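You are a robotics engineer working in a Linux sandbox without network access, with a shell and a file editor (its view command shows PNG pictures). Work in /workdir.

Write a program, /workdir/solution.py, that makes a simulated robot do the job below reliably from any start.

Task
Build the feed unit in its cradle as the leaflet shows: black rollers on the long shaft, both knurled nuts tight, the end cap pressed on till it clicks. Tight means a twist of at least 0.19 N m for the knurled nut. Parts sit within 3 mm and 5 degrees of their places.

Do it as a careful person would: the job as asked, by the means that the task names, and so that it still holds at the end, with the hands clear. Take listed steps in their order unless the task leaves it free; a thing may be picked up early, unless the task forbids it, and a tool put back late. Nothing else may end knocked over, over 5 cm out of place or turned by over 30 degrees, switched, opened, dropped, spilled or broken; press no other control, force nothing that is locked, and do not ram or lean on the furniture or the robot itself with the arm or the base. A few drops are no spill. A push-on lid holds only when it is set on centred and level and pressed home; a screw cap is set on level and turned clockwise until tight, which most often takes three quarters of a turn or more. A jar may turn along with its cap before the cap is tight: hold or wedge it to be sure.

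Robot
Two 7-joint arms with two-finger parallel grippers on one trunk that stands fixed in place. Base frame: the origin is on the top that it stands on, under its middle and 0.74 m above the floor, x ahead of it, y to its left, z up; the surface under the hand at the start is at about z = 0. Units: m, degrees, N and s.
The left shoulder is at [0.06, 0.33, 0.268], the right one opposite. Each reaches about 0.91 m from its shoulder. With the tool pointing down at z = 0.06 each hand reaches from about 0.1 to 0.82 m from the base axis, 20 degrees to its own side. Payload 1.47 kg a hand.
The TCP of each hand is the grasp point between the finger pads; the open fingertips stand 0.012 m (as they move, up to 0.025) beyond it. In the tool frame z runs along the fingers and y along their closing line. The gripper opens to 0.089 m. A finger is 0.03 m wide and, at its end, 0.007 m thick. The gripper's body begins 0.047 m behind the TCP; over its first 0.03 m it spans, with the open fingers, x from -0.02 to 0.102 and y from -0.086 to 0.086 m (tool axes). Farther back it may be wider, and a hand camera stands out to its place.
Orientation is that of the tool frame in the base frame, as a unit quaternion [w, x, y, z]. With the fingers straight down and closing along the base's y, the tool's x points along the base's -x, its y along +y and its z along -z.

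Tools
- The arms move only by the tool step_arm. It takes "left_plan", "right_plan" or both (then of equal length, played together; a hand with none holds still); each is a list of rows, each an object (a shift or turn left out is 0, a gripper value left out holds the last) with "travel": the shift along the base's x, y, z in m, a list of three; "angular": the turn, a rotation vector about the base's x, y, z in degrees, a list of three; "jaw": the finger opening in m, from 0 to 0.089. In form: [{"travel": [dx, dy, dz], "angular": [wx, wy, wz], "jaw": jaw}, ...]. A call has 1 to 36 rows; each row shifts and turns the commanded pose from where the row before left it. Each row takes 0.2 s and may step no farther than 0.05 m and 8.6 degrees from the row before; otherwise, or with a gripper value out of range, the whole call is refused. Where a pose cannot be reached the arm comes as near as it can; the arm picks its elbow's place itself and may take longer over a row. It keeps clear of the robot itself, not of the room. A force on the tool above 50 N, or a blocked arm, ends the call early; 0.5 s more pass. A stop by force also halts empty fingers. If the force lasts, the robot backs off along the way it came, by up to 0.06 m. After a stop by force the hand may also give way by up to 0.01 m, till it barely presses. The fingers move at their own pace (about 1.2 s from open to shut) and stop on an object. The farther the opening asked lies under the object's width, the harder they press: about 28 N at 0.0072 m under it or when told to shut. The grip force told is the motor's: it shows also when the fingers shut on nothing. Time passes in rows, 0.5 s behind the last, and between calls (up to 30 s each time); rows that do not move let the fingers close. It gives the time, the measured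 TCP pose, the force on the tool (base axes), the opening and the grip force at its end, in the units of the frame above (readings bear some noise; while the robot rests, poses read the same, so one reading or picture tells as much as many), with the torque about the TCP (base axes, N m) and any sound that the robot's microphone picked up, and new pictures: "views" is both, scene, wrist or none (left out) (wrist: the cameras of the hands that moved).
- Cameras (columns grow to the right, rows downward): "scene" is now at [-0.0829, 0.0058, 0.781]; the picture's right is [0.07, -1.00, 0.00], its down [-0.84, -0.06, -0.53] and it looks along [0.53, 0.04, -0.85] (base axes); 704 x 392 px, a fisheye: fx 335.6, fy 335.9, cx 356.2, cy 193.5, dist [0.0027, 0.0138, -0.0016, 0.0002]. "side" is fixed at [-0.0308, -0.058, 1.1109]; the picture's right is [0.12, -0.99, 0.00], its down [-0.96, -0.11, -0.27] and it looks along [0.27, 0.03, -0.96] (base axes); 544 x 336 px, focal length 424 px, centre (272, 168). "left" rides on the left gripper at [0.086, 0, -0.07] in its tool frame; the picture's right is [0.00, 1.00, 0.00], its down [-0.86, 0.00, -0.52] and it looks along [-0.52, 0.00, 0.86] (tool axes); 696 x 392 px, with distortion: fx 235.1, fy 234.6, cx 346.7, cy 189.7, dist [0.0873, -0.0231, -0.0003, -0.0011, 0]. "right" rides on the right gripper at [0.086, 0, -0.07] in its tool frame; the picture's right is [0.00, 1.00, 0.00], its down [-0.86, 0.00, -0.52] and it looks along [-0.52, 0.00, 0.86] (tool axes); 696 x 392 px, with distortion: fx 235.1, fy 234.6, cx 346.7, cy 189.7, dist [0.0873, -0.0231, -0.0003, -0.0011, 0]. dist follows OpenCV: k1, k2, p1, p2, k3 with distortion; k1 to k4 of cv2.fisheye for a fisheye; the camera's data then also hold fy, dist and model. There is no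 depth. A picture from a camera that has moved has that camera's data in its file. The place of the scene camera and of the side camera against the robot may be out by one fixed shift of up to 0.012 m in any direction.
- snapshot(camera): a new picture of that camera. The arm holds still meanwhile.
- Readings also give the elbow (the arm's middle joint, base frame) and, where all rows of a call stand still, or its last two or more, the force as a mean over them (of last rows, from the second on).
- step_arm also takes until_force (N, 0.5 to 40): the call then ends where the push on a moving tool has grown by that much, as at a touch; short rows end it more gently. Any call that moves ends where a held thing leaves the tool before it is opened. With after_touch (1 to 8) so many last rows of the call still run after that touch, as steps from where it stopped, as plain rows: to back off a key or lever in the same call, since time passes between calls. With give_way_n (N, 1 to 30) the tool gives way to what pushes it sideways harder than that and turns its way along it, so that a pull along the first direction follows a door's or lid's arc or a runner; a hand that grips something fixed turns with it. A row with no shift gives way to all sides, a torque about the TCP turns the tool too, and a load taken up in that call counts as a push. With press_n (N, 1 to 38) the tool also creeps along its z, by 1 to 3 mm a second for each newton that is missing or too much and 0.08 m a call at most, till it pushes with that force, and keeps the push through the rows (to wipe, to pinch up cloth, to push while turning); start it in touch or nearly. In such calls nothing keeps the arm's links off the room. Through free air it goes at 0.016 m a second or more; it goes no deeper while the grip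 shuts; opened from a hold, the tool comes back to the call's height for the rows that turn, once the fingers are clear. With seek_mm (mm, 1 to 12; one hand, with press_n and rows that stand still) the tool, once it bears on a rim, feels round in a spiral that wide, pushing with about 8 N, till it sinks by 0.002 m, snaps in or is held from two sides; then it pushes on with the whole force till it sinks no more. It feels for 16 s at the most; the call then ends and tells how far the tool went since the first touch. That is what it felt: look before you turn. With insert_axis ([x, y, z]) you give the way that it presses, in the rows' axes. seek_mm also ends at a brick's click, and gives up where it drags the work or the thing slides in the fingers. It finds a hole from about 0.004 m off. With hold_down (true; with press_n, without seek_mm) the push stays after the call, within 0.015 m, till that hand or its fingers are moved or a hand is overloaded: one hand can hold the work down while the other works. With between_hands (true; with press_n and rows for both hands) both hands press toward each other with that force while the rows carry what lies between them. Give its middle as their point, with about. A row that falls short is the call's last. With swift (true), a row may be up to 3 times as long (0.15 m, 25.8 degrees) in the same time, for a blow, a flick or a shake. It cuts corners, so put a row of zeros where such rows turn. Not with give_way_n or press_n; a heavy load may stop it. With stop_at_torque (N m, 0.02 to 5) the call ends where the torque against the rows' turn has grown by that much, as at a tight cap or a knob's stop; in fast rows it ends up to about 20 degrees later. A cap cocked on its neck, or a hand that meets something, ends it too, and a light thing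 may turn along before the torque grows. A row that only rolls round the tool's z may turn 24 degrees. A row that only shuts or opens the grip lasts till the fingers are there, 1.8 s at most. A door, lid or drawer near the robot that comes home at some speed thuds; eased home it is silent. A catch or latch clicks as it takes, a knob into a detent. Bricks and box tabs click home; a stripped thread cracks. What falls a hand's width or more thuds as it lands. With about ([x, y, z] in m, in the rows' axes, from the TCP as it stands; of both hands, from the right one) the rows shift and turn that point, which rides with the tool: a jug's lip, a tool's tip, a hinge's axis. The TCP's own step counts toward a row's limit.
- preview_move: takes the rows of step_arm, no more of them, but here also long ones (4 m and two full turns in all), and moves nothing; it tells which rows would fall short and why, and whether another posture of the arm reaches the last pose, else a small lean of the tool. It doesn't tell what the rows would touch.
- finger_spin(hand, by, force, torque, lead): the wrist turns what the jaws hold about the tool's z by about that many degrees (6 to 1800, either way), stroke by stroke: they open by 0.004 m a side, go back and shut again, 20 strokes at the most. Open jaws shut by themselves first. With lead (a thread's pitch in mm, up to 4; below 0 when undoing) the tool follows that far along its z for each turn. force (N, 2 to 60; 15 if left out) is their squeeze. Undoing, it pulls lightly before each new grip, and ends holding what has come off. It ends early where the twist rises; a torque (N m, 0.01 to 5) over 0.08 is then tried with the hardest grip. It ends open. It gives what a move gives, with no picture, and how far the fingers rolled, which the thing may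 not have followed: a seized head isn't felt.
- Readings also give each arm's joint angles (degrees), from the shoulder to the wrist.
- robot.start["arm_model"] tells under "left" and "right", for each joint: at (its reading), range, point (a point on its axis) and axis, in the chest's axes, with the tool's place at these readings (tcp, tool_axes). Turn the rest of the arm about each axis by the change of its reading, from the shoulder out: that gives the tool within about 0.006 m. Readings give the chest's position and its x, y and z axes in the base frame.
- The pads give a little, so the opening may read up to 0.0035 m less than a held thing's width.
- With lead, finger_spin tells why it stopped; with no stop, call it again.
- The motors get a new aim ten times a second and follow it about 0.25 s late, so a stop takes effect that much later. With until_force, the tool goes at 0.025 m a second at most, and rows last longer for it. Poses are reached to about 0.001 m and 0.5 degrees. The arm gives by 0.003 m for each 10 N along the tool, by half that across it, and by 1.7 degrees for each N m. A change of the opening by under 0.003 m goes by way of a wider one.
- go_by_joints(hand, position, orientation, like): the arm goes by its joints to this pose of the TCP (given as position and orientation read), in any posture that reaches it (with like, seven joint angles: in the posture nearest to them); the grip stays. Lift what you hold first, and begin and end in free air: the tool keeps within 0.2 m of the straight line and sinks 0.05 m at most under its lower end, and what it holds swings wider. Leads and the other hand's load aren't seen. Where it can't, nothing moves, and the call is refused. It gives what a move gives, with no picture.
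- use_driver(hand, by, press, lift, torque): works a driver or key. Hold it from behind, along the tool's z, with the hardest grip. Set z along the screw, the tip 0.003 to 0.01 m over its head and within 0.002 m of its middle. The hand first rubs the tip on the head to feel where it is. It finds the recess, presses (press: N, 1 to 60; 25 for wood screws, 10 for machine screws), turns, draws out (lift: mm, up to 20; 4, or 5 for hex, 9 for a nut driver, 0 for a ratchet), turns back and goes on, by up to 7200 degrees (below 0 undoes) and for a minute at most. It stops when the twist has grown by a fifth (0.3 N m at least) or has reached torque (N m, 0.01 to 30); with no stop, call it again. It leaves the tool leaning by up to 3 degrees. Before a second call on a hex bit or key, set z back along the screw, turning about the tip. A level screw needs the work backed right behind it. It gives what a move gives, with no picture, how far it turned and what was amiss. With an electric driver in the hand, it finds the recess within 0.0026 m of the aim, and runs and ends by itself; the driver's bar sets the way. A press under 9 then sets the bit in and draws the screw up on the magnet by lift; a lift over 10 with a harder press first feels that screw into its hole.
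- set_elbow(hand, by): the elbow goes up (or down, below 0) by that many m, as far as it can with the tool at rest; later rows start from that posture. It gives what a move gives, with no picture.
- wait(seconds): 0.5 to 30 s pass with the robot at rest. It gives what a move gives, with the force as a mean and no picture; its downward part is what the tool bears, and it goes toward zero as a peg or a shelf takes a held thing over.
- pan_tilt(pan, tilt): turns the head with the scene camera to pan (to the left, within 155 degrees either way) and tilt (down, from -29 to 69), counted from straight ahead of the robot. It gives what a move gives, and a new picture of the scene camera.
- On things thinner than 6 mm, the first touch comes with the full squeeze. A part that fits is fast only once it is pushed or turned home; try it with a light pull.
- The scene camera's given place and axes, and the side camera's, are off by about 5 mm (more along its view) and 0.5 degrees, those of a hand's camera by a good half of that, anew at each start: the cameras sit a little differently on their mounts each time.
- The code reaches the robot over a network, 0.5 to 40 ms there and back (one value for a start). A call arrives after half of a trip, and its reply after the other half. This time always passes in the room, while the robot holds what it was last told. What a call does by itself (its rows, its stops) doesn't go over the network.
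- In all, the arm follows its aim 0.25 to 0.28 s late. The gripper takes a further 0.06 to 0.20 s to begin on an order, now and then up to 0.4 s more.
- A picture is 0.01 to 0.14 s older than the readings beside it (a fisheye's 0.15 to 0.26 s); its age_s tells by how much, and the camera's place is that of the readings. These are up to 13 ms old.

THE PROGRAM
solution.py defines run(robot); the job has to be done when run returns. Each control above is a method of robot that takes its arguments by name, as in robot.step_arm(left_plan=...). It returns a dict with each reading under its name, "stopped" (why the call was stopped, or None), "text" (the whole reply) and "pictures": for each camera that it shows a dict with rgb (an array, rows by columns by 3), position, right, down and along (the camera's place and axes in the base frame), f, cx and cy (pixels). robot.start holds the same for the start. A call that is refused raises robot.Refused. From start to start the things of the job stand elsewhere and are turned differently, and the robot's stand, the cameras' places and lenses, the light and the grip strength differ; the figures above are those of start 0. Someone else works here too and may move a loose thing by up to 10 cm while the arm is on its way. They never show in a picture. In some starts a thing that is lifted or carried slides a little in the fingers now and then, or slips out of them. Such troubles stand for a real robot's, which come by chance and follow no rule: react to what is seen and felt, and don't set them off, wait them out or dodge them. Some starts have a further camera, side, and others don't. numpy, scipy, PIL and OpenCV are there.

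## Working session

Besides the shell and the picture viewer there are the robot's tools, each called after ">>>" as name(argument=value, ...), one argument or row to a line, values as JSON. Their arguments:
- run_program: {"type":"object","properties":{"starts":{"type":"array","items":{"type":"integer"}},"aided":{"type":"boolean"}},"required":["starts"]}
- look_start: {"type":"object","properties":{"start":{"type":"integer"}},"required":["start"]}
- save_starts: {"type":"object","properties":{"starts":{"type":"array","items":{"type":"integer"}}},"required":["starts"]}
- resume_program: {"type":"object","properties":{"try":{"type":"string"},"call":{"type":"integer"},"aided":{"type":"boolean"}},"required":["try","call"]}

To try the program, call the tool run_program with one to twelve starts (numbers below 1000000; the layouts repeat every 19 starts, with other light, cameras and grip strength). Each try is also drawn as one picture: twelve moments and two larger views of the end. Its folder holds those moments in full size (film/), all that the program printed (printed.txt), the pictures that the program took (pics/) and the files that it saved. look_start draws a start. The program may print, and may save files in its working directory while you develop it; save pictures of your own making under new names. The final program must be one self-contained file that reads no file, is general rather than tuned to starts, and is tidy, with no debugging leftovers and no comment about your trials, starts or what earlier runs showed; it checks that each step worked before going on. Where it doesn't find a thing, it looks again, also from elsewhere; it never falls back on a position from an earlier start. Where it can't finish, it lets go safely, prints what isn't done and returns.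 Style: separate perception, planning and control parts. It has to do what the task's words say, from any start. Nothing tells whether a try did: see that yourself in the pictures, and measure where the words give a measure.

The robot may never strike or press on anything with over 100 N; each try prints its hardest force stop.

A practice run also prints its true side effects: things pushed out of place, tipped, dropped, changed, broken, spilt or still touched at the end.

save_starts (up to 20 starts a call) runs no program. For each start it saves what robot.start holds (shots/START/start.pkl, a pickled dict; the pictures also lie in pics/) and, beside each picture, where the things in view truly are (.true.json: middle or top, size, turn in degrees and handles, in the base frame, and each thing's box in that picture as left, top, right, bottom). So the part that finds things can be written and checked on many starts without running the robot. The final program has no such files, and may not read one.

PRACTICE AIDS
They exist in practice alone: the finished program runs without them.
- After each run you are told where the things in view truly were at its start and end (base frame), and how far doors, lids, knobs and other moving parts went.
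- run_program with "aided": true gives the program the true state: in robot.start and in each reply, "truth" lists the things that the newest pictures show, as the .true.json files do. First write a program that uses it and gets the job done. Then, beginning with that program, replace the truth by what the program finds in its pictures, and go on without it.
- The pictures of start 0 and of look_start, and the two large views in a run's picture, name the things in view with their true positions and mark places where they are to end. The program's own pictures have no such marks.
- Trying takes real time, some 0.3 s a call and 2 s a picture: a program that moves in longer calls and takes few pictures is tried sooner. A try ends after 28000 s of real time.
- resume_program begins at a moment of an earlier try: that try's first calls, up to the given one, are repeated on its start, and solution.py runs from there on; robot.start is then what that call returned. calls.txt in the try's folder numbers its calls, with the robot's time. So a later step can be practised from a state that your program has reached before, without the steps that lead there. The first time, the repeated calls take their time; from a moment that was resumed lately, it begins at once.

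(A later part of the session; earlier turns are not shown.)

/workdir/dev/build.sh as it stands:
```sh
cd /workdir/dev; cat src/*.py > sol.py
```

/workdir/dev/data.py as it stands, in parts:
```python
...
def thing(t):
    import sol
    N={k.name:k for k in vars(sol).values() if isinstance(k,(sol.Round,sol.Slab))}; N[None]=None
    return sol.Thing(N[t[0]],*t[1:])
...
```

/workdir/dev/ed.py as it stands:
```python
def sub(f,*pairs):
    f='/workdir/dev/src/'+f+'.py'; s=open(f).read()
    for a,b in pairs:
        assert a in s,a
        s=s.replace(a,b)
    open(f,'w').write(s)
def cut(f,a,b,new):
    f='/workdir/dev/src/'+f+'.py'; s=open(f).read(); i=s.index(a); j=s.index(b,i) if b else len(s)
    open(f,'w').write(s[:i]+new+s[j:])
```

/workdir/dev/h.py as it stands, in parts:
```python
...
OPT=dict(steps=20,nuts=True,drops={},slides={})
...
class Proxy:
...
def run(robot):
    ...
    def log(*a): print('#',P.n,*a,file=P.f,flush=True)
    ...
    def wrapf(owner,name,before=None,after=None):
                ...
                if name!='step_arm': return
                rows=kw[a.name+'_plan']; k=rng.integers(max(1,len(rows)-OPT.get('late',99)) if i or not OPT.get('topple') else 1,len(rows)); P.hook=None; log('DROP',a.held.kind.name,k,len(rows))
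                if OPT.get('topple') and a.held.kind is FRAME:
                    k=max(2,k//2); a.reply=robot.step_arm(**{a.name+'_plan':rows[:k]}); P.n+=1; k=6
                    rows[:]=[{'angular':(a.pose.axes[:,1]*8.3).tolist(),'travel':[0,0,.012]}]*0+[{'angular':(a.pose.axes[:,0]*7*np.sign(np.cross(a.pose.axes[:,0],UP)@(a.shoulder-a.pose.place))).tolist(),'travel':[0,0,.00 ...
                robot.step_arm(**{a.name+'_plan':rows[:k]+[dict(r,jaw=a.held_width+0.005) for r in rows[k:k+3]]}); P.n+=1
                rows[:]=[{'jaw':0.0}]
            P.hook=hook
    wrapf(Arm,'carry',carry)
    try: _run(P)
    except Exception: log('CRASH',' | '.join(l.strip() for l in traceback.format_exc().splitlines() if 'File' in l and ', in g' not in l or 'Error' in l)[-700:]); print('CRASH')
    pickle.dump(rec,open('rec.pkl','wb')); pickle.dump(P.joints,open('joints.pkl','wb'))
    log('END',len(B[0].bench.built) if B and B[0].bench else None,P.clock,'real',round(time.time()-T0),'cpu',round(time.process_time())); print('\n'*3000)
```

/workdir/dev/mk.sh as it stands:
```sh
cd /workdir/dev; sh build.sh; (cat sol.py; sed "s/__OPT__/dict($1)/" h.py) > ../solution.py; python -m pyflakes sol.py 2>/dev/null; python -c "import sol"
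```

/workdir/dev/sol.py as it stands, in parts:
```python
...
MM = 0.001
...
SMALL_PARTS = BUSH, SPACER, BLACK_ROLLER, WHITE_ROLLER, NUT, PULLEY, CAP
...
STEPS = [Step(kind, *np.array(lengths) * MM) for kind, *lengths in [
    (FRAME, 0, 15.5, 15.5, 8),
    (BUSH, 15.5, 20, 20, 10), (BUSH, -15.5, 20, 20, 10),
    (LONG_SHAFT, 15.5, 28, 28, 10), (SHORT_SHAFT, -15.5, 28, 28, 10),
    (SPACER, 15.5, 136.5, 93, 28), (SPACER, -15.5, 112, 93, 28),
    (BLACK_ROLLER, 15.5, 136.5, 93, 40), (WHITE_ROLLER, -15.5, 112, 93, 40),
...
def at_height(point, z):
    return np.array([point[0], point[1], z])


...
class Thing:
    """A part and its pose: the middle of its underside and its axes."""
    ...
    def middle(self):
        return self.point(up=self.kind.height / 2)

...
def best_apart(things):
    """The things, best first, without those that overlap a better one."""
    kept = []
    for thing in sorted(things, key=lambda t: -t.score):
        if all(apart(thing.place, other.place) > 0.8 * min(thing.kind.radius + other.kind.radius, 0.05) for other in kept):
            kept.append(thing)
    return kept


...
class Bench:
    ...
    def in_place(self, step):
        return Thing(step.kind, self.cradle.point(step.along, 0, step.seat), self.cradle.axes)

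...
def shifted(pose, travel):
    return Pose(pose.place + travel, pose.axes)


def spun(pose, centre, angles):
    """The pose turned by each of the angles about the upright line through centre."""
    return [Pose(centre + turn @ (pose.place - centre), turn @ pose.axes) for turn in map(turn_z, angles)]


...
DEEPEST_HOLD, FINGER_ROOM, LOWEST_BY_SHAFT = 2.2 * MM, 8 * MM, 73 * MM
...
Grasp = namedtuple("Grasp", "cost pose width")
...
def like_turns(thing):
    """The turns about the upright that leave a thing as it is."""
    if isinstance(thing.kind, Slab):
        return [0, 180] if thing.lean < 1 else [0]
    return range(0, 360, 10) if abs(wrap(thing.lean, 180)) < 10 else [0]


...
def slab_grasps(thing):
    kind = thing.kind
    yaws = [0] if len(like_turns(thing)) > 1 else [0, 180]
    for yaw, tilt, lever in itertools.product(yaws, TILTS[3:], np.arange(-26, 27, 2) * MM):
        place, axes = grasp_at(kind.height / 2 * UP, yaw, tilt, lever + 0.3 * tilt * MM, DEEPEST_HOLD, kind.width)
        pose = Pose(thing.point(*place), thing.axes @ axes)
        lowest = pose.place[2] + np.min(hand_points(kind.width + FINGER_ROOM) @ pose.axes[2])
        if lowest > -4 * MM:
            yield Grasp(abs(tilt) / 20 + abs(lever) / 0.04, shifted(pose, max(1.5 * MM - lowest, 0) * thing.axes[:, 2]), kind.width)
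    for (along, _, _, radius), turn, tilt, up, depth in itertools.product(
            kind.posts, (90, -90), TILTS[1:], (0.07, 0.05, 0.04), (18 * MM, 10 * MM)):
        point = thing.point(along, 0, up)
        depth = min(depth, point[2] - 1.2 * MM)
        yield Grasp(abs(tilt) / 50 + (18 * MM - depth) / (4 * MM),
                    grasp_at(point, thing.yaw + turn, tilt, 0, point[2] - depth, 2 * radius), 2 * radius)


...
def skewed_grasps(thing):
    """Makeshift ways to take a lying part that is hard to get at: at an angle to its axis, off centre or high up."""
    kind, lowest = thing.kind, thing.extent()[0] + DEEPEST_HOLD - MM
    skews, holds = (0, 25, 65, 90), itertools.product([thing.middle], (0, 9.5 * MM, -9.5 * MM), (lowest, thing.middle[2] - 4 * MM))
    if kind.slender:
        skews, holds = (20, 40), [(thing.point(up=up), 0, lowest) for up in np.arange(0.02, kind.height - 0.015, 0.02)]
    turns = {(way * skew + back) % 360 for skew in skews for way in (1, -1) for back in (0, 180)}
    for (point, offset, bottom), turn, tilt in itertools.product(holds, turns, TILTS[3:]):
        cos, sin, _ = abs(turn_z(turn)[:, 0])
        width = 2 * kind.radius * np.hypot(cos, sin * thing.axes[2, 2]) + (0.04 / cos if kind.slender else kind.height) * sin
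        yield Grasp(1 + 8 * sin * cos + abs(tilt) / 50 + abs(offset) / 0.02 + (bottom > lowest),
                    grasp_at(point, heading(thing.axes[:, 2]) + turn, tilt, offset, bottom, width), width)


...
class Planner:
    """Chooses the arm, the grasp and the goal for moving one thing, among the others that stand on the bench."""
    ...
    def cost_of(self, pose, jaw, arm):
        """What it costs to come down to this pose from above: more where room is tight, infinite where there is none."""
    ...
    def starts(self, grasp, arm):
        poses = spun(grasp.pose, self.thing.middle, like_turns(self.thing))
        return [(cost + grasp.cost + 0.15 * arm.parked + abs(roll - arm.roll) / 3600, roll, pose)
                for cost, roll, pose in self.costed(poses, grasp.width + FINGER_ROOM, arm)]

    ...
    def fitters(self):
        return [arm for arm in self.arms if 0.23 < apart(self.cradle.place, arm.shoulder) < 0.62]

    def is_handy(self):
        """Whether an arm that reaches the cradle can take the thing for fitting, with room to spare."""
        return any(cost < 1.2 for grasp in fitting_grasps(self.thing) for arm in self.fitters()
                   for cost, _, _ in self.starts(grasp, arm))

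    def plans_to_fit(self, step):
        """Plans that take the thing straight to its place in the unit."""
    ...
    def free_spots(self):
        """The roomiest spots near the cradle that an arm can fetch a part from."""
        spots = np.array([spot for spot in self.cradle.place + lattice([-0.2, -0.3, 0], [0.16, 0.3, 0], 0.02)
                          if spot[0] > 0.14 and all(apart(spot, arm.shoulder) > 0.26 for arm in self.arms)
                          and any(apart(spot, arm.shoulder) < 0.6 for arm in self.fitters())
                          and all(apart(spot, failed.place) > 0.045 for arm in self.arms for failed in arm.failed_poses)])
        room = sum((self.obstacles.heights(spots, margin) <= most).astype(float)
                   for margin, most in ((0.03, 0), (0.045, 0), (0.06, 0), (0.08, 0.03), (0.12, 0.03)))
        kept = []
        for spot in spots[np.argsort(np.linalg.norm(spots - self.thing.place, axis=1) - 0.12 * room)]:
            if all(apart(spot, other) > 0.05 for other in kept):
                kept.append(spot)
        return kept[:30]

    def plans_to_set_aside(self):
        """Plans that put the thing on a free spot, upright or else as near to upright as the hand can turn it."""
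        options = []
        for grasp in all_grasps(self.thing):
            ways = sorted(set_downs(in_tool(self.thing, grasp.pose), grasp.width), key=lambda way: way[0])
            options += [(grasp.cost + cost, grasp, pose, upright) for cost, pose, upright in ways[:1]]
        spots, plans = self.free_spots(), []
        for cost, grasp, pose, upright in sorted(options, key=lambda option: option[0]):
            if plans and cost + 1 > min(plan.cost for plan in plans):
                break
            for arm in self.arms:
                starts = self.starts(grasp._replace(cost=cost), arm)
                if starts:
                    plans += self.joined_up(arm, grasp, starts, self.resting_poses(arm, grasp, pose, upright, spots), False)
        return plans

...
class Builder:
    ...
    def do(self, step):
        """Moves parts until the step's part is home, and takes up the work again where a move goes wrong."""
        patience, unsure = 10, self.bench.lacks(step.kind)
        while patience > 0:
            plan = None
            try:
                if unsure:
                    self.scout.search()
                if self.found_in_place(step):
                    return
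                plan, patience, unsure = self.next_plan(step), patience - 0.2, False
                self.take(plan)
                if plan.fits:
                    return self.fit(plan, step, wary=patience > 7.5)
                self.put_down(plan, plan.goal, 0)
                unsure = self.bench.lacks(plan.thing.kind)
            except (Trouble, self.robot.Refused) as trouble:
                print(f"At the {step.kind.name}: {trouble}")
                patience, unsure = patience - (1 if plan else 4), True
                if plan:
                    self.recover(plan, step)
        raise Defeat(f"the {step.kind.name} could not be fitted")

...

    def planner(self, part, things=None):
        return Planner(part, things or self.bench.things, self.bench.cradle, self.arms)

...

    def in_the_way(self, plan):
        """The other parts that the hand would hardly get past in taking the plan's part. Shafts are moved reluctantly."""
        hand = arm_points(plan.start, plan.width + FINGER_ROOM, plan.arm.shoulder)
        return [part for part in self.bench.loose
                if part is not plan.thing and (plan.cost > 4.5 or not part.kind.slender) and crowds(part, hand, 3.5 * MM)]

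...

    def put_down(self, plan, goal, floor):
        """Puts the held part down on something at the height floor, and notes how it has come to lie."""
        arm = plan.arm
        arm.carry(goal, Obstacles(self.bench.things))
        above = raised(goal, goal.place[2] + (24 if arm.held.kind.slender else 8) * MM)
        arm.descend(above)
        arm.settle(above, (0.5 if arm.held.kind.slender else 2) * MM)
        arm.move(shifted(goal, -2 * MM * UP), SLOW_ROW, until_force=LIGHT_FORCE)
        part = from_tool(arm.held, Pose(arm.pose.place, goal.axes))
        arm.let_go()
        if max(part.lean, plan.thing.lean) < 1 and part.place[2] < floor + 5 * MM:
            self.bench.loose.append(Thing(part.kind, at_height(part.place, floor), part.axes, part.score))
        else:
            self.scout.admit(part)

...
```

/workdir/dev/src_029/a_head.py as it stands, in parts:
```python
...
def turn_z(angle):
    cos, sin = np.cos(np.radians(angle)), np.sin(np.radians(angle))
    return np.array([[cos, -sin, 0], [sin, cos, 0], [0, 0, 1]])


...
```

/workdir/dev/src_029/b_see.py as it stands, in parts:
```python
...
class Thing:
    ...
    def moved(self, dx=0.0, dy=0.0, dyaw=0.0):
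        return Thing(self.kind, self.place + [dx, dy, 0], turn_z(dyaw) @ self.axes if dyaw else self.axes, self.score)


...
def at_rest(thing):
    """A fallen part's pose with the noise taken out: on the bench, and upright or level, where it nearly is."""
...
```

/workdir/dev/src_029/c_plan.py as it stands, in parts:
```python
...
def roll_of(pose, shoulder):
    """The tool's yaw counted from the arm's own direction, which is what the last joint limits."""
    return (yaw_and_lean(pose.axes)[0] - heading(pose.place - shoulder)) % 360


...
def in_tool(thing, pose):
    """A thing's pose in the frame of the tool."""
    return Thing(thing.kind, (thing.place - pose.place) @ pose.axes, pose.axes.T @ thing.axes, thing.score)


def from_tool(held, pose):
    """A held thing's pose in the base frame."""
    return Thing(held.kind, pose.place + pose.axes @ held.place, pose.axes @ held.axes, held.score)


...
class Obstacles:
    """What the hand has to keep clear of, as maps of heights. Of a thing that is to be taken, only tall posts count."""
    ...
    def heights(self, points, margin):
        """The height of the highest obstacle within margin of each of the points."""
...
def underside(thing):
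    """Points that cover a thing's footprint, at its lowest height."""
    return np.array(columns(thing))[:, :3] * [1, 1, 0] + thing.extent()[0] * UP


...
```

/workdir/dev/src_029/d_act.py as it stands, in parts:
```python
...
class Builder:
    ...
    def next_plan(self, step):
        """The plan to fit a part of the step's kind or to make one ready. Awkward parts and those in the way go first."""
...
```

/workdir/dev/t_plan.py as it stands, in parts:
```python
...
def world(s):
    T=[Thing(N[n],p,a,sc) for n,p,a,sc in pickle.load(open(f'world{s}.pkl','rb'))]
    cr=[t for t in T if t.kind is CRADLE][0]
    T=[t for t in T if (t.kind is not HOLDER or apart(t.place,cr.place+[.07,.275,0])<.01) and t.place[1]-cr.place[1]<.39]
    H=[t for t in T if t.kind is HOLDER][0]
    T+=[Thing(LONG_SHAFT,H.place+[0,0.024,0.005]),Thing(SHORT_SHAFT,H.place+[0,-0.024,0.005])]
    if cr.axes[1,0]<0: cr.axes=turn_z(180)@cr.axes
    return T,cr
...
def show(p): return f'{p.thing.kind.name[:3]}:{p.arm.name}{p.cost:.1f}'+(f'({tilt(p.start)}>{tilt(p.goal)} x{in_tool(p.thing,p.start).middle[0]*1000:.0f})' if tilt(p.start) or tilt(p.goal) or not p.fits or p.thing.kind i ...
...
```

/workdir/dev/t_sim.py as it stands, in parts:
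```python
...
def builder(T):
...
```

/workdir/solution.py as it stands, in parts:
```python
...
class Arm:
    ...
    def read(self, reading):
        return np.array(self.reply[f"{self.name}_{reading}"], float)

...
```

View /workdir/runs/029_start110/film.png

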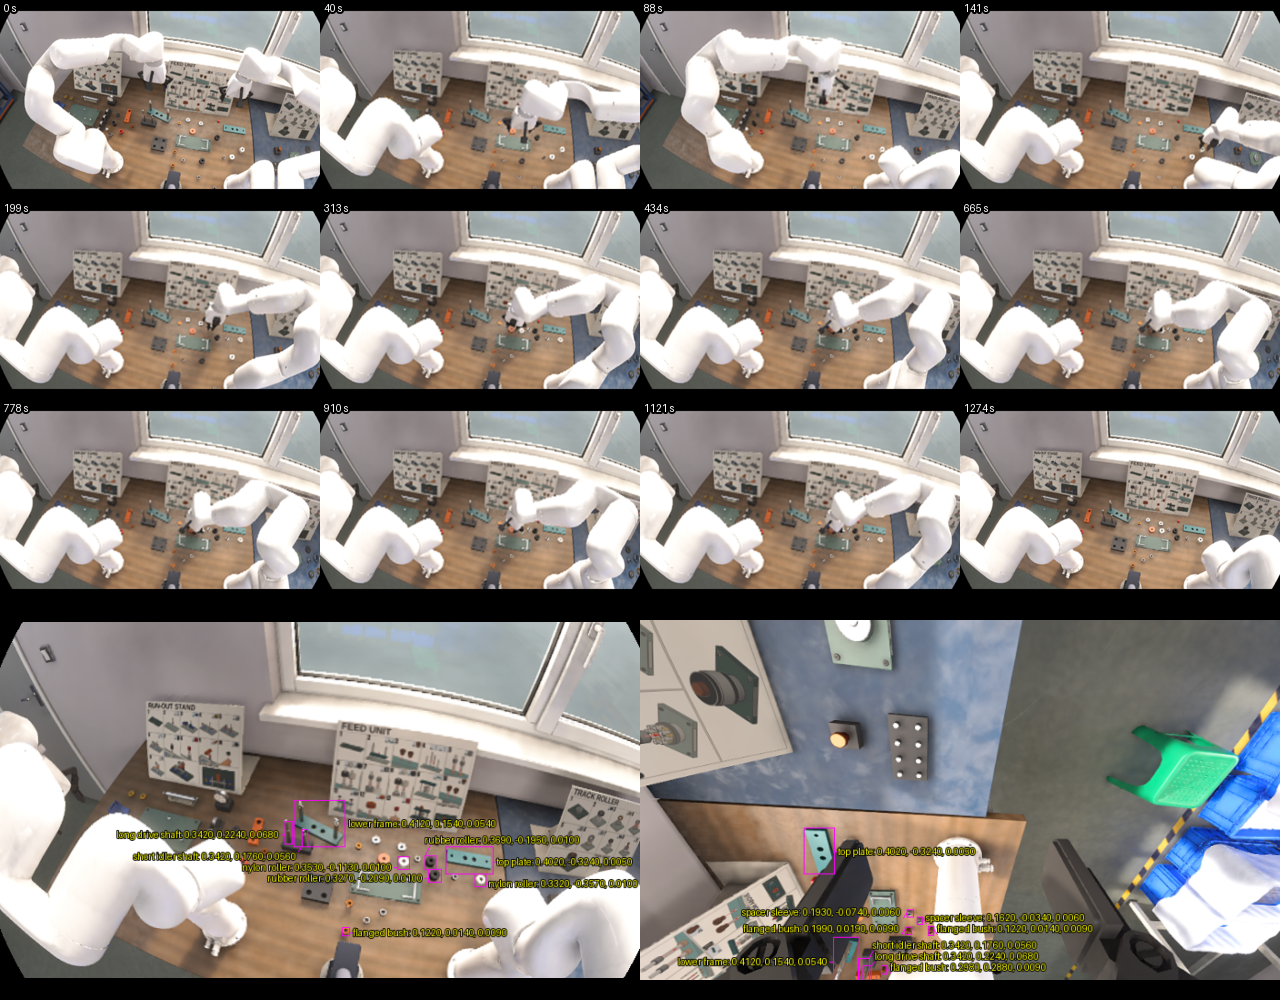

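```bash
cd /workdir/dev; python3 - <<'E'
from ed import *
sub('c_plan',('''    def is_handy(self):
        """Whether an arm that reaches the cradle can take the thing for fitting, with room to spare."""
        return any(cost < 1.2 for grasp in fitting_grasps(self.thing) for arm in self.fitters()
                   for cost, _, _ in self.starts(grasp, arm))
''','''    def is_handy(self, part):
        """Whether an arm that reaches the cradle can take a part for fitting, with room to spare."""
        return any(self.cost_of(pose, grasp.width + FINGER_ROOM, arm) < 1
                   for grasp in fitting_grasps(part) for arm in self.fitters()
                   for pose in spun(grasp.pose, part.middle, like_turns(part)))
'''),
('''    def plans_to_set_aside(self):
        """Plans that put the thing on a free spot, upright''','''    def plans_to_set_aside(self, spots):
        """Plans that put the thing on one of the spots, upright'''),
('''        spots, plans = self.free_spots(), []
''','''        plans = []
'''),
('''        return kept[:30]
''','''        return kept
'''),
('''            yield Grasp(abs(tilt) / 20 + abs(lever) / 0.04, shifted(pose, max(1.5 * MM - lowest, 0) * thing.axes[:, 2]), kind.width)
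''','''            pose = shifted(pose, max(1.5 * MM - lowest, 0) * thing.axes[:, 2])
            yield Grasp(abs(tilt) / 20 + abs(lever) / 0.04, pose, kind.width)
'''),
('''    skews, holds = (0, 25, 65, 90), itertools.product([thing.middle], (0, 9.5 * MM, -9.5 * MM), (lowest, thing.middle[2] - 4 * MM))
''','''    skews = 0, 25, 65, 90
    holds = itertools.product([thing.middle], (0, 9.5 * MM, -9.5 * MM), (lowest, thing.middle[2] - 4 * MM))
'''))
cut('d_act','    def planner(self, part, things=None):','    def in_the_way','''    def later_planner(self, kind):
        """A planner for the bench as it will be when the last part of this kind is due."""
        turn = max(index for index, step in enumerate(STEPS) if step.kind is kind)
        by_then = self.bench.fixtures + [self.bench.in_place(step) for step in STEPS[:turn]]
        return Planner(None, by_then, self.bench.cradle, self.arms)

    def is_awkward(self, part):
        """Whether a small part has fallen over, or stands where it could not be taken for fitting when its turn comes."""
        if part not in self.handy:
            self.handy[part] = (part.kind not in SMALL_PARTS
                                or part.place[2] < MM and self.later_planner(part.kind).is_handy(part))
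        return not self.handy[part]

    def spots_for(self, planner):
        """Free spots for the planner's part. Those where a small part would be awkward come last."""
        kind, spots = planner.thing.kind, planner.free_spots()
        if kind in SMALL_PARTS:
            later = self.later_planner(kind)
            spots.sort(key=lambda spot: not later.is_handy(Thing(kind, spot)))
        return spots[:40]

    def best_plan(self, parts, step):
        """The best plan to fit one of the parts as the step asks, or else to set one aside, or None."""
        planners = [Planner(part, self.bench.things, self.bench.cradle, self.arms) for part in parts]
        plans = ([plan for planner in planners if planner.thing.kind is step.kind for plan in planner.plans_to_fit(step)]
                 or [plan for planner in planners for plan in planner.plans_to_set_aside(self.spots_for(planner))])
        return min(plans, key=lambda plan: plan.cost, default=None)

''')
sub('d_act',('''                self.put_down(plan, plan.goal, 0)
''','''                self.set_aside(plan)
'''),
('''    def put_down(self, plan, goal, floor):''','''    def set_aside(self, plan):
        """Puts the held part on its spot. The place that it has been cleared from is not used as a spot later."""
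        self.put_down(plan, plan.goal, 0)
        if plan.thing.lean < 1:
            plan.arm.failed_poses.append(plan.start)

    def put_down(self, plan, goal, floor):'''),
('''            self.bench.loose.append(Thing(part.kind, at_height(part.place, floor), part.axes, part.score))
''','''            part.place[2], self.handy[part] = floor, floor < MM or part.kind not in SMALL_PARTS
            self.bench.loose.append(part)
'''))
E
sh build.sh; grep -n "self.planner\|\.planner(" sol.py; cat t_plan.py | head -40
```

```text
from sol import *
from data import *
import time,sys,types
N={k.name:k for k in [*SMALL_PARTS,FRAME,PLATE,CRADLE,HOLDER,BLOCK]}; N[None]=None
def world(s):
    T=[Thing(N[n],p,a,sc) for n,p,a,sc in pickle.load(open(f'world{s}.pkl','rb'))]
    cr=[t for t in T if t.kind is CRADLE][0]
    T=[t for t in T if (t.kind is not HOLDER or apart(t.place,cr.place+[.07,.275,0])<.01) and t.place[1]-cr.place[1]<.39]
    H=[t for t in T if t.kind is HOLDER][0]
    T+=[Thing(LONG_SHAFT,H.place+[0,0.024,0.005]),Thing(SHORT_SHAFT,H.place+[0,-0.024,0.005])]
    if cr.axes[1,0]<0: cr.axes=turn_z(180)@cr.axes
    return T,cr
def mkarms(): return [types.SimpleNamespace(name=n,shoulder=np.array([.06,y,.268]),parked=n=='R',roll=180,failed_poses=[]) for n,y in (('R',-.33),('L',.33))]
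tilt=lambda p: round(np.degrees(np.arcsin(np.clip(-p.axes[2,0],-1,1))))
def show(p): return f'{p.thing.kind.name[:3]}:{p.arm.name}{p.cost:.1f}'+(f'({tilt(p.start)}>{tilt(p.goal)} x{in_tool(p.thing,p.start).middle[0]*1000:.0f})' if tilt(p.start) or tilt(p.goal) or not p.fits or p.thing.kind is FRAME else '')
if __name__=='__main__':
  for s in map(int,sys.argv[1:]):
    T,cr=world(s); arms=mkarms(); loose=[t for t in T if t.kind in {st.kind for st in STEPS}]; out=[]; t0=time.time()
    unit_=[Thing(st.kind,cr.point(st.along,0,st.seat),cr.axes) for st in STEPS]
    def use(p):
        for a in arms: a.parked=a is not p.arm
        p.arm.roll=roll_of(p.goal,p.arm.shoulder); T.remove(p.thing); loose.remove(p.thing)
    def aside(t,obst):
        P=Planner(t,obst,cr,arms).plans_to_set_aside()
        if not P: out.append(f'NOASIDE {t.kind.name}'); return
        p=min(P,key=lambda p:p.cost); use(p); n=from_tool(in_tool(t,p.start),p.goal); n=Thing(t.kind,at_height(n.middle,0),n.axes if isinstance(t.kind,Slab) else np.eye(3)); T.append(n); loose.append(n); out.append('['+show(p)+f']')
    for i,st in enumerate(STEPS):
        if i<2:
            for t in list(loose):
                if t.kind in SMALL_PARTS:
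                    pl=Planner(t,[o for o in T if o not in loose]+unit_[:max(k for k,x in enumerate(STEPS) if x.kind is t.kind)],cr,arms)
                    if not pl.is_handy(): aside(t,T)
        P=[p for t in loose if t.kind is st.kind for p in Planner(t,T,cr,arms).plans_to_fit(st)]
        if not P:
            for t in [t for t in loose if t.kind is st.kind][:1]: aside(t,T)
            P=[p for t in loose if t.kind is st.kind for p in Planner(t,T,cr,arms).plans_to_fit(st)]
        if not P: out.append('NOPLAN '+st.kind.name+str(sum(t.kind is st.kind for t in loose)))
        else:
            p=min(P,key=lambda p:p.cost); use(p)
            if p.cost>1.6 or tilt(p.start) or i==0: out.append(show(p))
```

```bash
cd /workdir/dev; cat > t_mc.py <<'E'
from t_sim import *
def mc(s,seed):
    rng=np.random.default_rng(seed*100+s); T,cr=world(s)
    for t in T: t.place[:2]+=rng.normal(0,.0007 if t.kind else .003,2)
    b=builder(T); moved=''
    if seed:
      for _ in range(200):
        t=rng.choice([t for t in b.bench.loose if not t.kind.slender]); n=t.moved(*(turn_z(rng.uniform(0,360))[:2,0]*rng.uniform(.04,.1)))
        if not Obstacles([o for o in T if o is not t]).heights(underside(n),.016).any(): t.place=n.place; moved=t.kind.name; break
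    out=[]
    for i,st in enumerate(STEPS):
        for k in range(20):
            try: p=b.next_plan(st)
            except Trouble as e: out.append(f'NOPLAN {st.kind.name} {e}'); break
            for a in b.arms: a.parked=a is not p.arm
            b.bench.loose.remove(p.thing); n=from_tool(in_tool(p.thing,p.start),p.goal); p.arm.roll=roll_of(p.goal,p.arm.shoulder)
            if p.fits:
                if p.cost>2.5: out.append(show(p))
                break
            if p.thing.lean<1: p.arm.failed_poses.append(p.start)
            if n.lean<0.65*n.kind.tips_at: n=Thing(n.kind,at_height(n.middle,0),turn_z(n.yaw)); b.handy[n]=True
            else: n=at_rest(n)
            b.bench.loose.append(n); out.append(f'[{i}{p.thing.kind.name[:3]}{p.cost:.1f}]')
        else: out.append('LOOP')
        b.bench.built.append(b.bench.in_place(st))
    return moved[:5]+' '+' '.join(out)
if __name__=='__main__':
    for seed in map(int,sys.argv[1].split(',')):
        for s in map(int,sys.argv[2:]):
            t0=time.time(); o=mc(s,seed); print(s,seed,'t%.0f'%(time.time()-t0),o,flush=True)
E
export OMP_NUM_THREADS=1; (timeout 500 python3 t_mc.py 0,1 15 12 0 3 6 7 8 9 10 > mc_a.txt 2>&1 &) ; timeout 500 python3 t_mc.py 0,1 1 2 4 5 11 13 14 16 17 18 > mc_b.txt 2>&1; sleep 20; cat mc_a.txt mc_b.txt
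```

```text
15 0 t14  [0whi0.9] [0whi1.1] [0bel0.9] [0spa1.2] [0bla1.1] [0spa1.7] [0spa2.2] low:L3.6(-10>-10 x-29)
12 0 t10  [0whi1.0] [0bel1.1] [0spa1.8] [0end1.2]
0 0 t8  [0bla1.1] [0fla1.2] [0spa1.3]
3 0 t8  [0bla0.9] [0end0.9] [0knu1.2] [0spa1.2] [0low2.1]
6 0 t8  [0whi1.1] [0spa1.5] [0end1.4]
7 0 t7  [0whi0.8] [0spa1.7]
8 0 t9  [0spa1.4] [0whi1.0] [0spa1.3] [0fla1.3]
9 0 t8  [0whi0.9] [0bla1.0] [0spa1.5]
10 0 t10  [0bel1.0] [0spa1.3] [0end1.5] [0fla1.3]
15 1 t11 white [0whi1.3] [0bel0.9] [0spa1.3] [0bla1.1] [0spa1.4] [0spa1.8] low:L3.9(0>0 x-16)
12 1 t10 space [0whi1.0] [0bel1.2] [0spa1.5] [0end1.2]
0 1 t9 knurl [0bla1.1] [0fla1.2] [0spa1.3]
3 1 t8 black [0end1.0] [0knu1.2] [0spa1.2] [0low2.6]
6 1 t10 lower [0whi1.1] [0spa2.3] [0end1.5] [0low2.0]
7 1 t8 knurl [0whi0.8] [0spa1.7]
8 1 t10 flang [0spa1.4] [0whi1.0] [0spa1.3] [0fla1.3]
9 1 t8 knurl [0whi0.9] [0bla1.0] [0spa1.5]
10 1 t10 space [0bel1.0] [0spa1.3] [0end1.5] [0fla1.3]
1 0 t12  [0whi0.8] [0knu1.2] [0fla1.7] [0fla1.2] [0fla1.3] [0spa1.6]
2 0 t8  [0knu1.0] [0knu1.1]
4 0 t10  [0whi0.9] [0bel1.3] [0spa1.3] [0fla1.2] [0fla1.2]
5 0 t8  [0spa1.4] [0spa1.6] [0bla0.9] [0knu1.1] [0fla1.2]
11 0 t10  [0end1.4] [0knu1.1] [0spa1.2] [0fla1.1] [0spa1.6]
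13 0 t13  [0spa1.4] [0bla0.8] [0spa1.2] [0knu1.4] [0fla1.7] [0bel1.1] [0fla1.2]
14 0 t10  [0bla1.1] [0knu1.4] [0spa1.3] [0fla1.3]
16 0 t8  [0spa1.4] [0end1.3]
17 0 t11  [0bel0.9] [0bla1.0] [0spa1.2] [0spa1.2] [0knu1.5]
18 0 t11  [0whi1.3] [0spa1.2] [0bla0.8] [0spa1.3] [0fla1.1] [0fla1.1]
1 1 t12 knurl [0whi0.8] [0knu1.2] [0fla1.2] [0fla1.2] [0fla1.4] [0spa1.6]
2 1 t9 space [0knu1.0] [0knu1.1] [0fla1.3]
4 1 t10 knurl [0whi0.9] [0bel1.3] [0spa1.3] [0fla1.2] [0fla1.2]
5 1 t9 knurl [0spa1.4] [0spa1.6] [0bla0.9] [0knu1.1] [0knu1.0] [0fla1.2]
11 1 t11 belt  [0end1.4] [0knu1.1] [0spa1.2] [0fla1.1] [0spa1.6]
13 1 t13 flang [0spa1.4] [0bla0.8] [0spa1.2] [0knu1.4] [0fla1.7] [0bel1.1] [0fla1.1]
14 1 t9 space [0bla1.1] [0knu1.4] [0spa1.3] [0fla1.3]
16 1 t8 flang [0spa1.4] [0end1.4] low:R2.8(-10>-10 x-23)
17 1 t13 black [0bel0.9] [0bla1.4] [0spa1.2] [0spa1.2] [0knu1.2] [0bla0.9] [0knu1.1]
18 1 t10 flang [0whi1.3] [0spa1.3] [0bla0.8] [0spa1.3] [0fla1.1]
```

```bash
cd /workdir/dev; python3 - <<'E'
s=open('h.py').read()
s=s.replace("    wrapf(Arm,'carry',carry)\n","""    wrapf(Arm,'carry',carry)
    hover=dict(OPT.get('hover',{}))
    def wd(a,*x):
        if rng.random()<hover.pop(only[len(B[0].bench.built)],0):
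            def hook(name,kw):
                P.hook=None; log('DROP',a.held.kind.name,'hover')
                robot.step_arm(**{a.name+'_plan':[{'travel':[*rng.normal(0,.0004,2),0]},{'jaw':a.held_width+0.006},{},{},{'travel':[0,0,.03]}]}); P.n+=1
                kw[a.name+'_plan'][:]=[{'jaw':0.0}]; kw.pop('until_force',0)
            P.hook=hook
    wrapf(Builder,'work_down',wd)
""")
open('h.py','w').write(s)
E
sh mk.sh "only=[0,1,3,13,14,16,18,19],hover={3:.4,13:.4,14:.5,16:1,18:.5,19:1}"; python3 -m py_compile ../solution.py
export OMP_NUM_THREADS=1; (nohup python3 t_mc.py 2,3,4,5,6,7,8,9,10,11,12,13 15 12 0 3 6 7 8 9 10 > mc_a.txt 2>&1 &) ; (nohup python3 t_mc.py 2,3,4,5,6,7,8,9,10,11,12 1 2 4 5 11 13 14 16 17 18 > mc_b.txt 2>&1 &)
```

```text
(no output)
```

>>> run_program(
  starts=[78,83,85,91,92,88],
  aided=true,
)

```text
start 78: the program ran to its end; ended at 2030 s after 1247 calls; force stops 0; side effects: none; picture: runs/030_start78/film.png
truly, at the start (base frame, m): lower frame middle [0.482, 0.076, 0.054], turned -96.0 degrees; top plate middle [0.48, -0.122, 0.005], turned -109.0 degrees; flanged bush middle [0.181, 0.087, 0.009], turned 83.0 degrees; flanged bush middle [0.583, 0.234, 0.009], turned 147.0 degrees; flanged bush middle [0.246, 0.068, 0.009], turned 102.0 degrees; flanged bush middle [0.422, 0.014, 0.009], turned 56.0 degrees; long drive shaft middle [0.392, 0.274, 0.068], turned -90.0 degrees; short idler shaft middle [0.392, 0.226, 0.056], turned -90.0 degrees; spacer sleeve middle [0.22, 0.006, 0.006], turned -92.0 degrees; rubber roller middle [0.383, 0.089, 0.01], turned 157.0 degrees; spacer sleeve middle [0.344, -0.342, 0.006], turned -26.0 degrees; rubber roller middle [0.231, -0.048, 0.01], turned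 179.0 degrees; spacer sleeve middle [0.327, -0.257, 0.006], turned 88.0 degrees; nylon roller middle [0.349, -0.164, 0.01], turned 146.0 degrees; spacer sleeve middle [0.475, -0.249, 0.006], turned -95.0 degrees; nylon roller middle [0.392, -0.055, 0.01], turned -141.0 degrees
truly, at the end (base frame, m): lower frame middle [0.322, -0.025, 0.062], turned -90.0 degrees; top plate middle [0.322, -0.025, 0.1], turned -91.0 degrees; flanged bush middle [0.181, 0.087, 0.009], turned 83.0 degrees; flanged bush middle [0.323, -0.01, 0.104], turned 105.0 degrees; flanged bush middle [0.246, 0.068, 0.009], turned 102.0 degrees; flanged bush middle [0.322, -0.009, 0.019], turned 44.0 degrees; long drive shaft middle [0.323, -0.009, 0.073], turned -136.0 degrees; short idler shaft middle [0.392, 0.226, 0.056], turned -90.0 degrees; spacer sleeve middle [0.22, 0.006, 0.006], turned -92.0 degrees; rubber roller middle [0.383, 0.089, 0.01], turned 157.0 degrees; spacer sleeve middle [0.344, -0.342, 0.006], turned -26.0 degrees; rubber roller middle [0.231, -0.048, 0.01], turned 179.0 degrees; spacer sleeve middle [0.327, -0.257, 0.006], turned 88.0 degrees; nylon roller middle [0.349, -0.164, 0.01], turned 146.0 degrees; spacer sleeve middle [0.475, -0.249, 0.006], turned -95.0 degrees; nylon roller middle [0.392, -0.055, 0.01], turned -141.0 degrees

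start 83: the program ran to its end; ended at 1062 s after 680 calls; force stops 0; side effects: none; picture: runs/030_start83/film.png
truly, at the start (base frame, m): lower frame middle [0.459, -0.071, 0.054], turned -112.0 degrees; top plate middle [0.221, -0.331, 0.005], turned -50.0 degrees; flanged bush middle [0.199, -0.053, 0.009], turned 6.0 degrees; flanged bush middle [0.399, -0.212, 0.009], turned 62.0 degrees; flanged bush middle [0.49, 0.145, 0.009], turned -28.0 degrees; flanged bush middle [0.494, 0.056, 0.009], turned 148.0 degrees; long drive shaft middle [0.392, 0.174, 0.068], turned -90.0 degrees; short idler shaft middle [0.392, 0.126, 0.056], turned -90.0 degrees; spacer sleeve middle [0.371, -0.004, 0.006], turned -107.0 degrees; rubber roller middle [0.27, -0.453, 0.01], turned -136.0 degrees; spacer sleeve middle [0.446, -0.258, 0.006], turned 165.0 degrees; rubber roller middle [0.365, -0.284, 0.01], turned 95.0 degrees; nylon roller middle [0.206, -0.176, 0.01], turned -63.0 degrees; spacer sleeve middle [0.329, -0.426, 0.006], turned -8.0 degrees; nylon roller middle [0.493, -0.294, 0.01], turned 132.0 degrees; belt pulley middle [0.457, -0.444, 0.007], turned -126.0 degrees
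truly, at the end (base frame, m): lower frame middle [0.322, -0.125, 0.062], turned -90.0 degrees; top plate middle [0.322, -0.125, 0.1], turned -90.0 degrees; flanged bush middle [0.199, -0.053, 0.009], turned 6.0 degrees; flanged bush middle [0.322, -0.109, 0.104], turned 80.0 degrees; flanged bush middle [0.49, 0.145, 0.009], turned -28.0 degrees; flanged bush middle [0.322, -0.109, 0.019], turned 126.0 degrees; long drive shaft middle [0.322, -0.109, 0.073], turned -120.0 degrees; short idler shaft middle [0.392, 0.126, 0.056], turned -90.0 degrees; spacer sleeve middle [0.371, -0.004, 0.006], turned -107.0 degrees; rubber roller middle [0.27, -0.453, 0.01], turned -136.0 degrees; spacer sleeve middle [0.446, -0.258, 0.006], turned 165.0 degrees; rubber roller middle [0.365, -0.284, 0.01], turned 95.0 degrees; spacer sleeve middle [0.159, -0.444, 0.006], turned -163.0 degrees; nylon roller middle [0.206, -0.176, 0.01], turned -63.0 degrees; spacer sleeve middle [0.329, -0.426, 0.006], turned -8.0 degrees; nylon roller middle [0.493, -0.294, 0.01], turned 132.0 degrees

start 85: the program ran to its end; ended at 832 s after 492 calls; force stops 0; side effects: none; picture: runs/030_start85/film.png
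truly, at the start (base frame, m): lower frame middle [0.443, -0.09, 0.054], turned -112.0 degrees; top plate middle [0.437, -0.286, 0.005], turned 6.0 degrees; flanged bush middle [0.192, 0.012, 0.009], turned 9.0 degrees; flanged bush middle [0.22, 0.149, 0.009], turned -107.0 degrees; flanged bush middle [0.194, -0.1, 0.009], turned 52.0 degrees; flanged bush middle [0.502, 0.113, 0.009], turned -99.0 degrees; long drive shaft middle [0.392, 0.074, 0.068], turned -90.0 degrees; short idler shaft middle [0.392, 0.026, 0.056], turned -90.0 degrees; spacer sleeve middle [0.368, -0.365, 0.006], turned 151.0 degrees; rubber roller middle [0.185, -0.243, 0.01], turned -25.0 degrees; spacer sleeve middle [0.377, -0.526, 0.006], turned -136.0 degrees; rubber roller middle [0.441, -0.387, 0.01], turned 153.0 degrees; spacer sleeve middle [0.303, -0.403, 0.006], turned -117.0 degrees; nylon roller middle [0.4, -0.213, 0.01], turned -50.0 degrees; spacer sleeve middle [0.191, -0.394, 0.006], turned 138.0 degrees; nylon roller middle [0.258, -0.426, 0.01], turned 78.0 degrees
truly, at the end (base frame, m): lower frame middle [0.322, -0.225, 0.062], turned -90.0 degrees; top plate middle [0.322, -0.224, 0.1], turned 90.0 degrees; flanged bush middle [0.322, -0.209, 0.104], turned -33.0 degrees; flanged bush middle [0.22, 0.149, 0.009], turned -107.0 degrees; flanged bush middle [0.322, -0.209, 0.019], turned 62.0 degrees; flanged bush middle [0.502, 0.113, 0.009], turned -99.0 degrees; long drive shaft middle [0.322, -0.209, 0.073], turned -119.0 degrees; short idler shaft middle [0.392, 0.026, 0.056], turned -90.0 degrees; spacer sleeve middle [0.368, -0.365, 0.006], turned 151.0 degrees; rubber roller middle [0.185, -0.243, 0.01], turned -25.0 degrees; spacer sleeve middle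 [0.377, -0.526, 0.006], turned -136.0 degrees; rubber roller middle [0.441, -0.387, 0.01], turned 153.0 degrees; spacer sleeve middle [0.303, -0.403, 0.006], turned -117.0 degrees; nylon roller middle [0.4, -0.213, 0.01], turned -50.0 degrees; spacer sleeve middle [0.191, -0.394, 0.006], turned 138.0 degrees; nylon roller middle [0.258, -0.426, 0.01], turned 78.0 degrees

start 91: the program ran to its end; ended at 1070 s after 712 calls; force stops 0; side effects: none; picture: runs/030_start91/film.png
truly, at the start (base frame, m): lower frame middle [0.412, 0.154, 0.054], turned -108.0 degrees; top plate middle [0.402, -0.324, 0.005], turned -91.0 degrees; flanged bush middle [0.199, 0.019, 0.009], turned 18.0 degrees; flanged bush middle [0.122, 0.014, 0.009], turned 68.0 degrees; flanged bush middle [0.298, 0.288, 0.009], turned 126.0 degrees; flanged bush middle [0.378, 0.024, 0.009], turned 167.0 degrees; long drive shaft middle [0.342, 0.224, 0.068], turned -90.0 degrees; short idler shaft middle [0.342, 0.176, 0.056], turned -90.0 degrees; spacer sleeve middle [0.036, -0.217, 0.006], turned -45.0 degrees; rubber roller middle [0.327, -0.209, 0.01], turned 169.0 degrees; rubber roller middle [0.174, -0.134, 0.01], turned 151.0 degrees; nylon roller middle [0.217, -0.302, 0.01], turned 19.0 degrees; nylon roller middle [0.271, -0.367, 0.01], turned -129.0 degrees; belt pulley middle [0.343, -0.06, 0.007], turned 75.0 degrees; knurled nut middle [0.411, -0.024, 0.007], turned 153.0 degrees; knurled nut middle [0.403, -0.104, 0.007], turned -153.0 degrees
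truly, at the end (base frame, m): lower frame middle [0.272, -0.075, 0.062], turned -90.0 degrees; top plate middle [0.272, -0.075, 0.1], turned -90.0 degrees; flanged bush middle [0.199, 0.019, 0.009], turned 18.0 degrees; flanged bush middle [0.272, -0.059, 0.104], turned 84.0 degrees; flanged bush middle [0.272, -0.059, 0.019], turned 69.0 degrees; flanged bush middle [0.378, 0.024, 0.009], turned 167.0 degrees; long drive shaft middle [0.272, -0.059, 0.073], turned -144.0 degrees; short idler shaft middle [0.342, 0.176, 0.056], turned -90.0 degrees; spacer sleeve middle [0.036, -0.217, 0.006], turned -45.0 degrees; rubber roller middle [0.327, -0.209, 0.01], turned 169.0 degrees; spacer sleeve middle [0.212, -0.256, 0.006], turned -121.0 degrees; rubber roller middle [0.174, -0.134, 0.01], turned 151.0 degrees; spacer sleeve middle [0.084, -0.128, 0.006], turned 160.0 degrees; nylon roller middle [0.217, -0.302, 0.01], turned 19.0 degrees; spacer sleeve middle [0.162, -0.034, 0.006], turned 131.0 degrees; nylon roller middle [0.271, -0.367, 0.01], turned -129.0 degrees

start 92: the program ran to its end; ended at 855 s after 533 calls; force stops 0; side effects: none; picture: runs/030_start92/film.png
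truly, at the start (base frame, m): lower frame middle [0.395, -0.029, 0.054], turned -98.0 degrees; top plate middle [0.47, -0.095, 0.005], turned -95.0 degrees; flanged bush middle [0.293, 0.249, 0.009], turned 30.0 degrees; flanged bush middle [0.215, 0.081, 0.009], turned 69.0 degrees; flanged bush middle [0.238, -0.016, 0.009], turned -153.0 degrees; flanged bush middle [0.513, 0.239, 0.009], turned -48.0 degrees; long drive shaft middle [0.392, 0.274, 0.068], turned -90.0 degrees; short idler shaft middle [0.392, 0.226, 0.056], turned -90.0 degrees; spacer sleeve middle [0.197, 0.029, 0.006], turned -107.0 degrees; rubber roller middle [0.453, -0.211, 0.01], turned 56.0 degrees; spacer sleeve middle [0.387, -0.37, 0.006], turned 103.0 degrees; rubber roller middle [0.374, -0.316, 0.01], turned 173.0 degrees; spacer sleeve middle [0.332, -0.289, 0.006], turned -87.0 degrees; nylon roller middle [0.186, -0.057, 0.01], turned 53.0 degrees; spacer sleeve middle [0.19, -0.165, 0.006], turned 172.0 degrees; nylon roller middle [0.355, -0.178, 0.01], turned -136.0 degrees
truly, at the end (base frame, m): lower frame middle [0.322, -0.025, 0.062], turned -90.0 degrees; top plate middle [0.322, -0.025, 0.1], turned -90.0 degrees; flanged bush middle [0.322, -0.01, 0.019], turned 17.0 degrees; flanged bush middle [0.215, 0.081, 0.009], turned 69.0 degrees; flanged bush middle [0.238, -0.016, 0.009], turned -153.0 degrees; flanged bush middle [0.322, -0.009, 0.104], turned -86.0 degrees; long drive shaft middle [0.322, -0.01, 0.073], turned -127.0 degrees; short idler shaft middle [0.392, 0.226, 0.056], turned -90.0 degrees; spacer sleeve middle [0.197, 0.029, 0.006], turned -107.0 degrees; rubber roller middle [0.453, -0.211, 0.01], turned 56.0 degrees; spacer sleeve middle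 [0.387, -0.37, 0.006], turned 103.0 degrees; rubber roller middle [0.374, -0.316, 0.01], turned 173.0 degrees; spacer sleeve middle [0.332, -0.289, 0.006], turned -87.0 degrees; nylon roller middle [0.186, -0.057, 0.01], turned 53.0 degrees; spacer sleeve middle [0.19, -0.165, 0.006], turned 172.0 degrees; nylon roller middle [0.355, -0.178, 0.01], turned -136.0 degrees

start 88: the program ran to its end; ended at 1036 s after 671 calls; force stops 0; side effects: none; picture: runs/030_start88/film.png
truly, at the start (base frame, m): lower frame middle [0.425, 0.155, 0.054], turned -76.0 degrees; top plate middle [0.421, -0.072, 0.005], turned 95.0 degrees; flanged bush middle [0.159, 0.084, 0.009], turned 120.0 degrees; flanged bush middle [0.187, -0.045, 0.009], turned -179.0 degrees; flanged bush middle [0.299, 0.264, 0.009], turned -104.0 degrees; flanged bush middle [0.141, -0.04, 0.009], turned -6.0 degrees; long drive shaft middle [0.342, 0.224, 0.068], turned -90.0 degrees; short idler shaft middle [0.342, 0.176, 0.056], turned -90.0 degrees; spacer sleeve middle [0.372, -0.196, 0.006], turned 129.0 degrees; rubber roller middle [0.335, -0.255, 0.01], turned -39.0 degrees; spacer sleeve middle [0.319, -0.385, 0.006], turned -87.0 degrees; rubber roller middle [0.334, -0.013, 0.01], turned 137.0 degrees; spacer sleeve middle [0.073, -0.089, 0.006], turned 1.0 degrees; nylon roller middle [0.335, 0.047, 0.01], turned 61.0 degrees; spacer sleeve middle [0.45, -0.215, 0.006], turned -70.0 degrees; nylon roller middle [0.191, -0.199, 0.01], turned -28.0 degrees
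truly, at the end (base frame, m): lower frame middle [0.272, -0.075, 0.062], turned -90.0 degrees; top plate middle [0.272, -0.075, 0.1], turned 90.0 degrees; flanged bush middle [0.159, 0.084, 0.009], turned 120.0 degrees; flanged bush middle [0.273, -0.06, 0.104], turned 165.0 degrees; flanged bush middle [0.299, 0.264, 0.009], turned -104.0 degrees; flanged bush middle [0.272, -0.06, 0.019], turned -38.0 degrees; long drive shaft middle [0.272, -0.06, 0.073], turned -103.0 degrees; short idler shaft middle [0.342, 0.176, 0.056], turned -90.0 degrees; spacer sleeve middle [0.372, -0.196, 0.006], turned 129.0 degrees; rubber roller middle [0.335, -0.255, 0.01], turned -39.0 degrees; spacer sleeve middle [0.319, -0.385, 0.006], turned -87.0 degrees; rubber roller middle [0.334, -0.013, 0.01], turned 137.0 degrees; spacer sleeve middle [0.073, -0.089, 0.006], turned 1.0 degrees; nylon roller middle [0.335, 0.047, 0.01], turned 61.0 degrees; spacer sleeve middle [0.45, -0.215, 0.006], turned -70.0 degrees; nylon roller middle [0.191, -0.199, 0.01], turned -28.0 degrees
```

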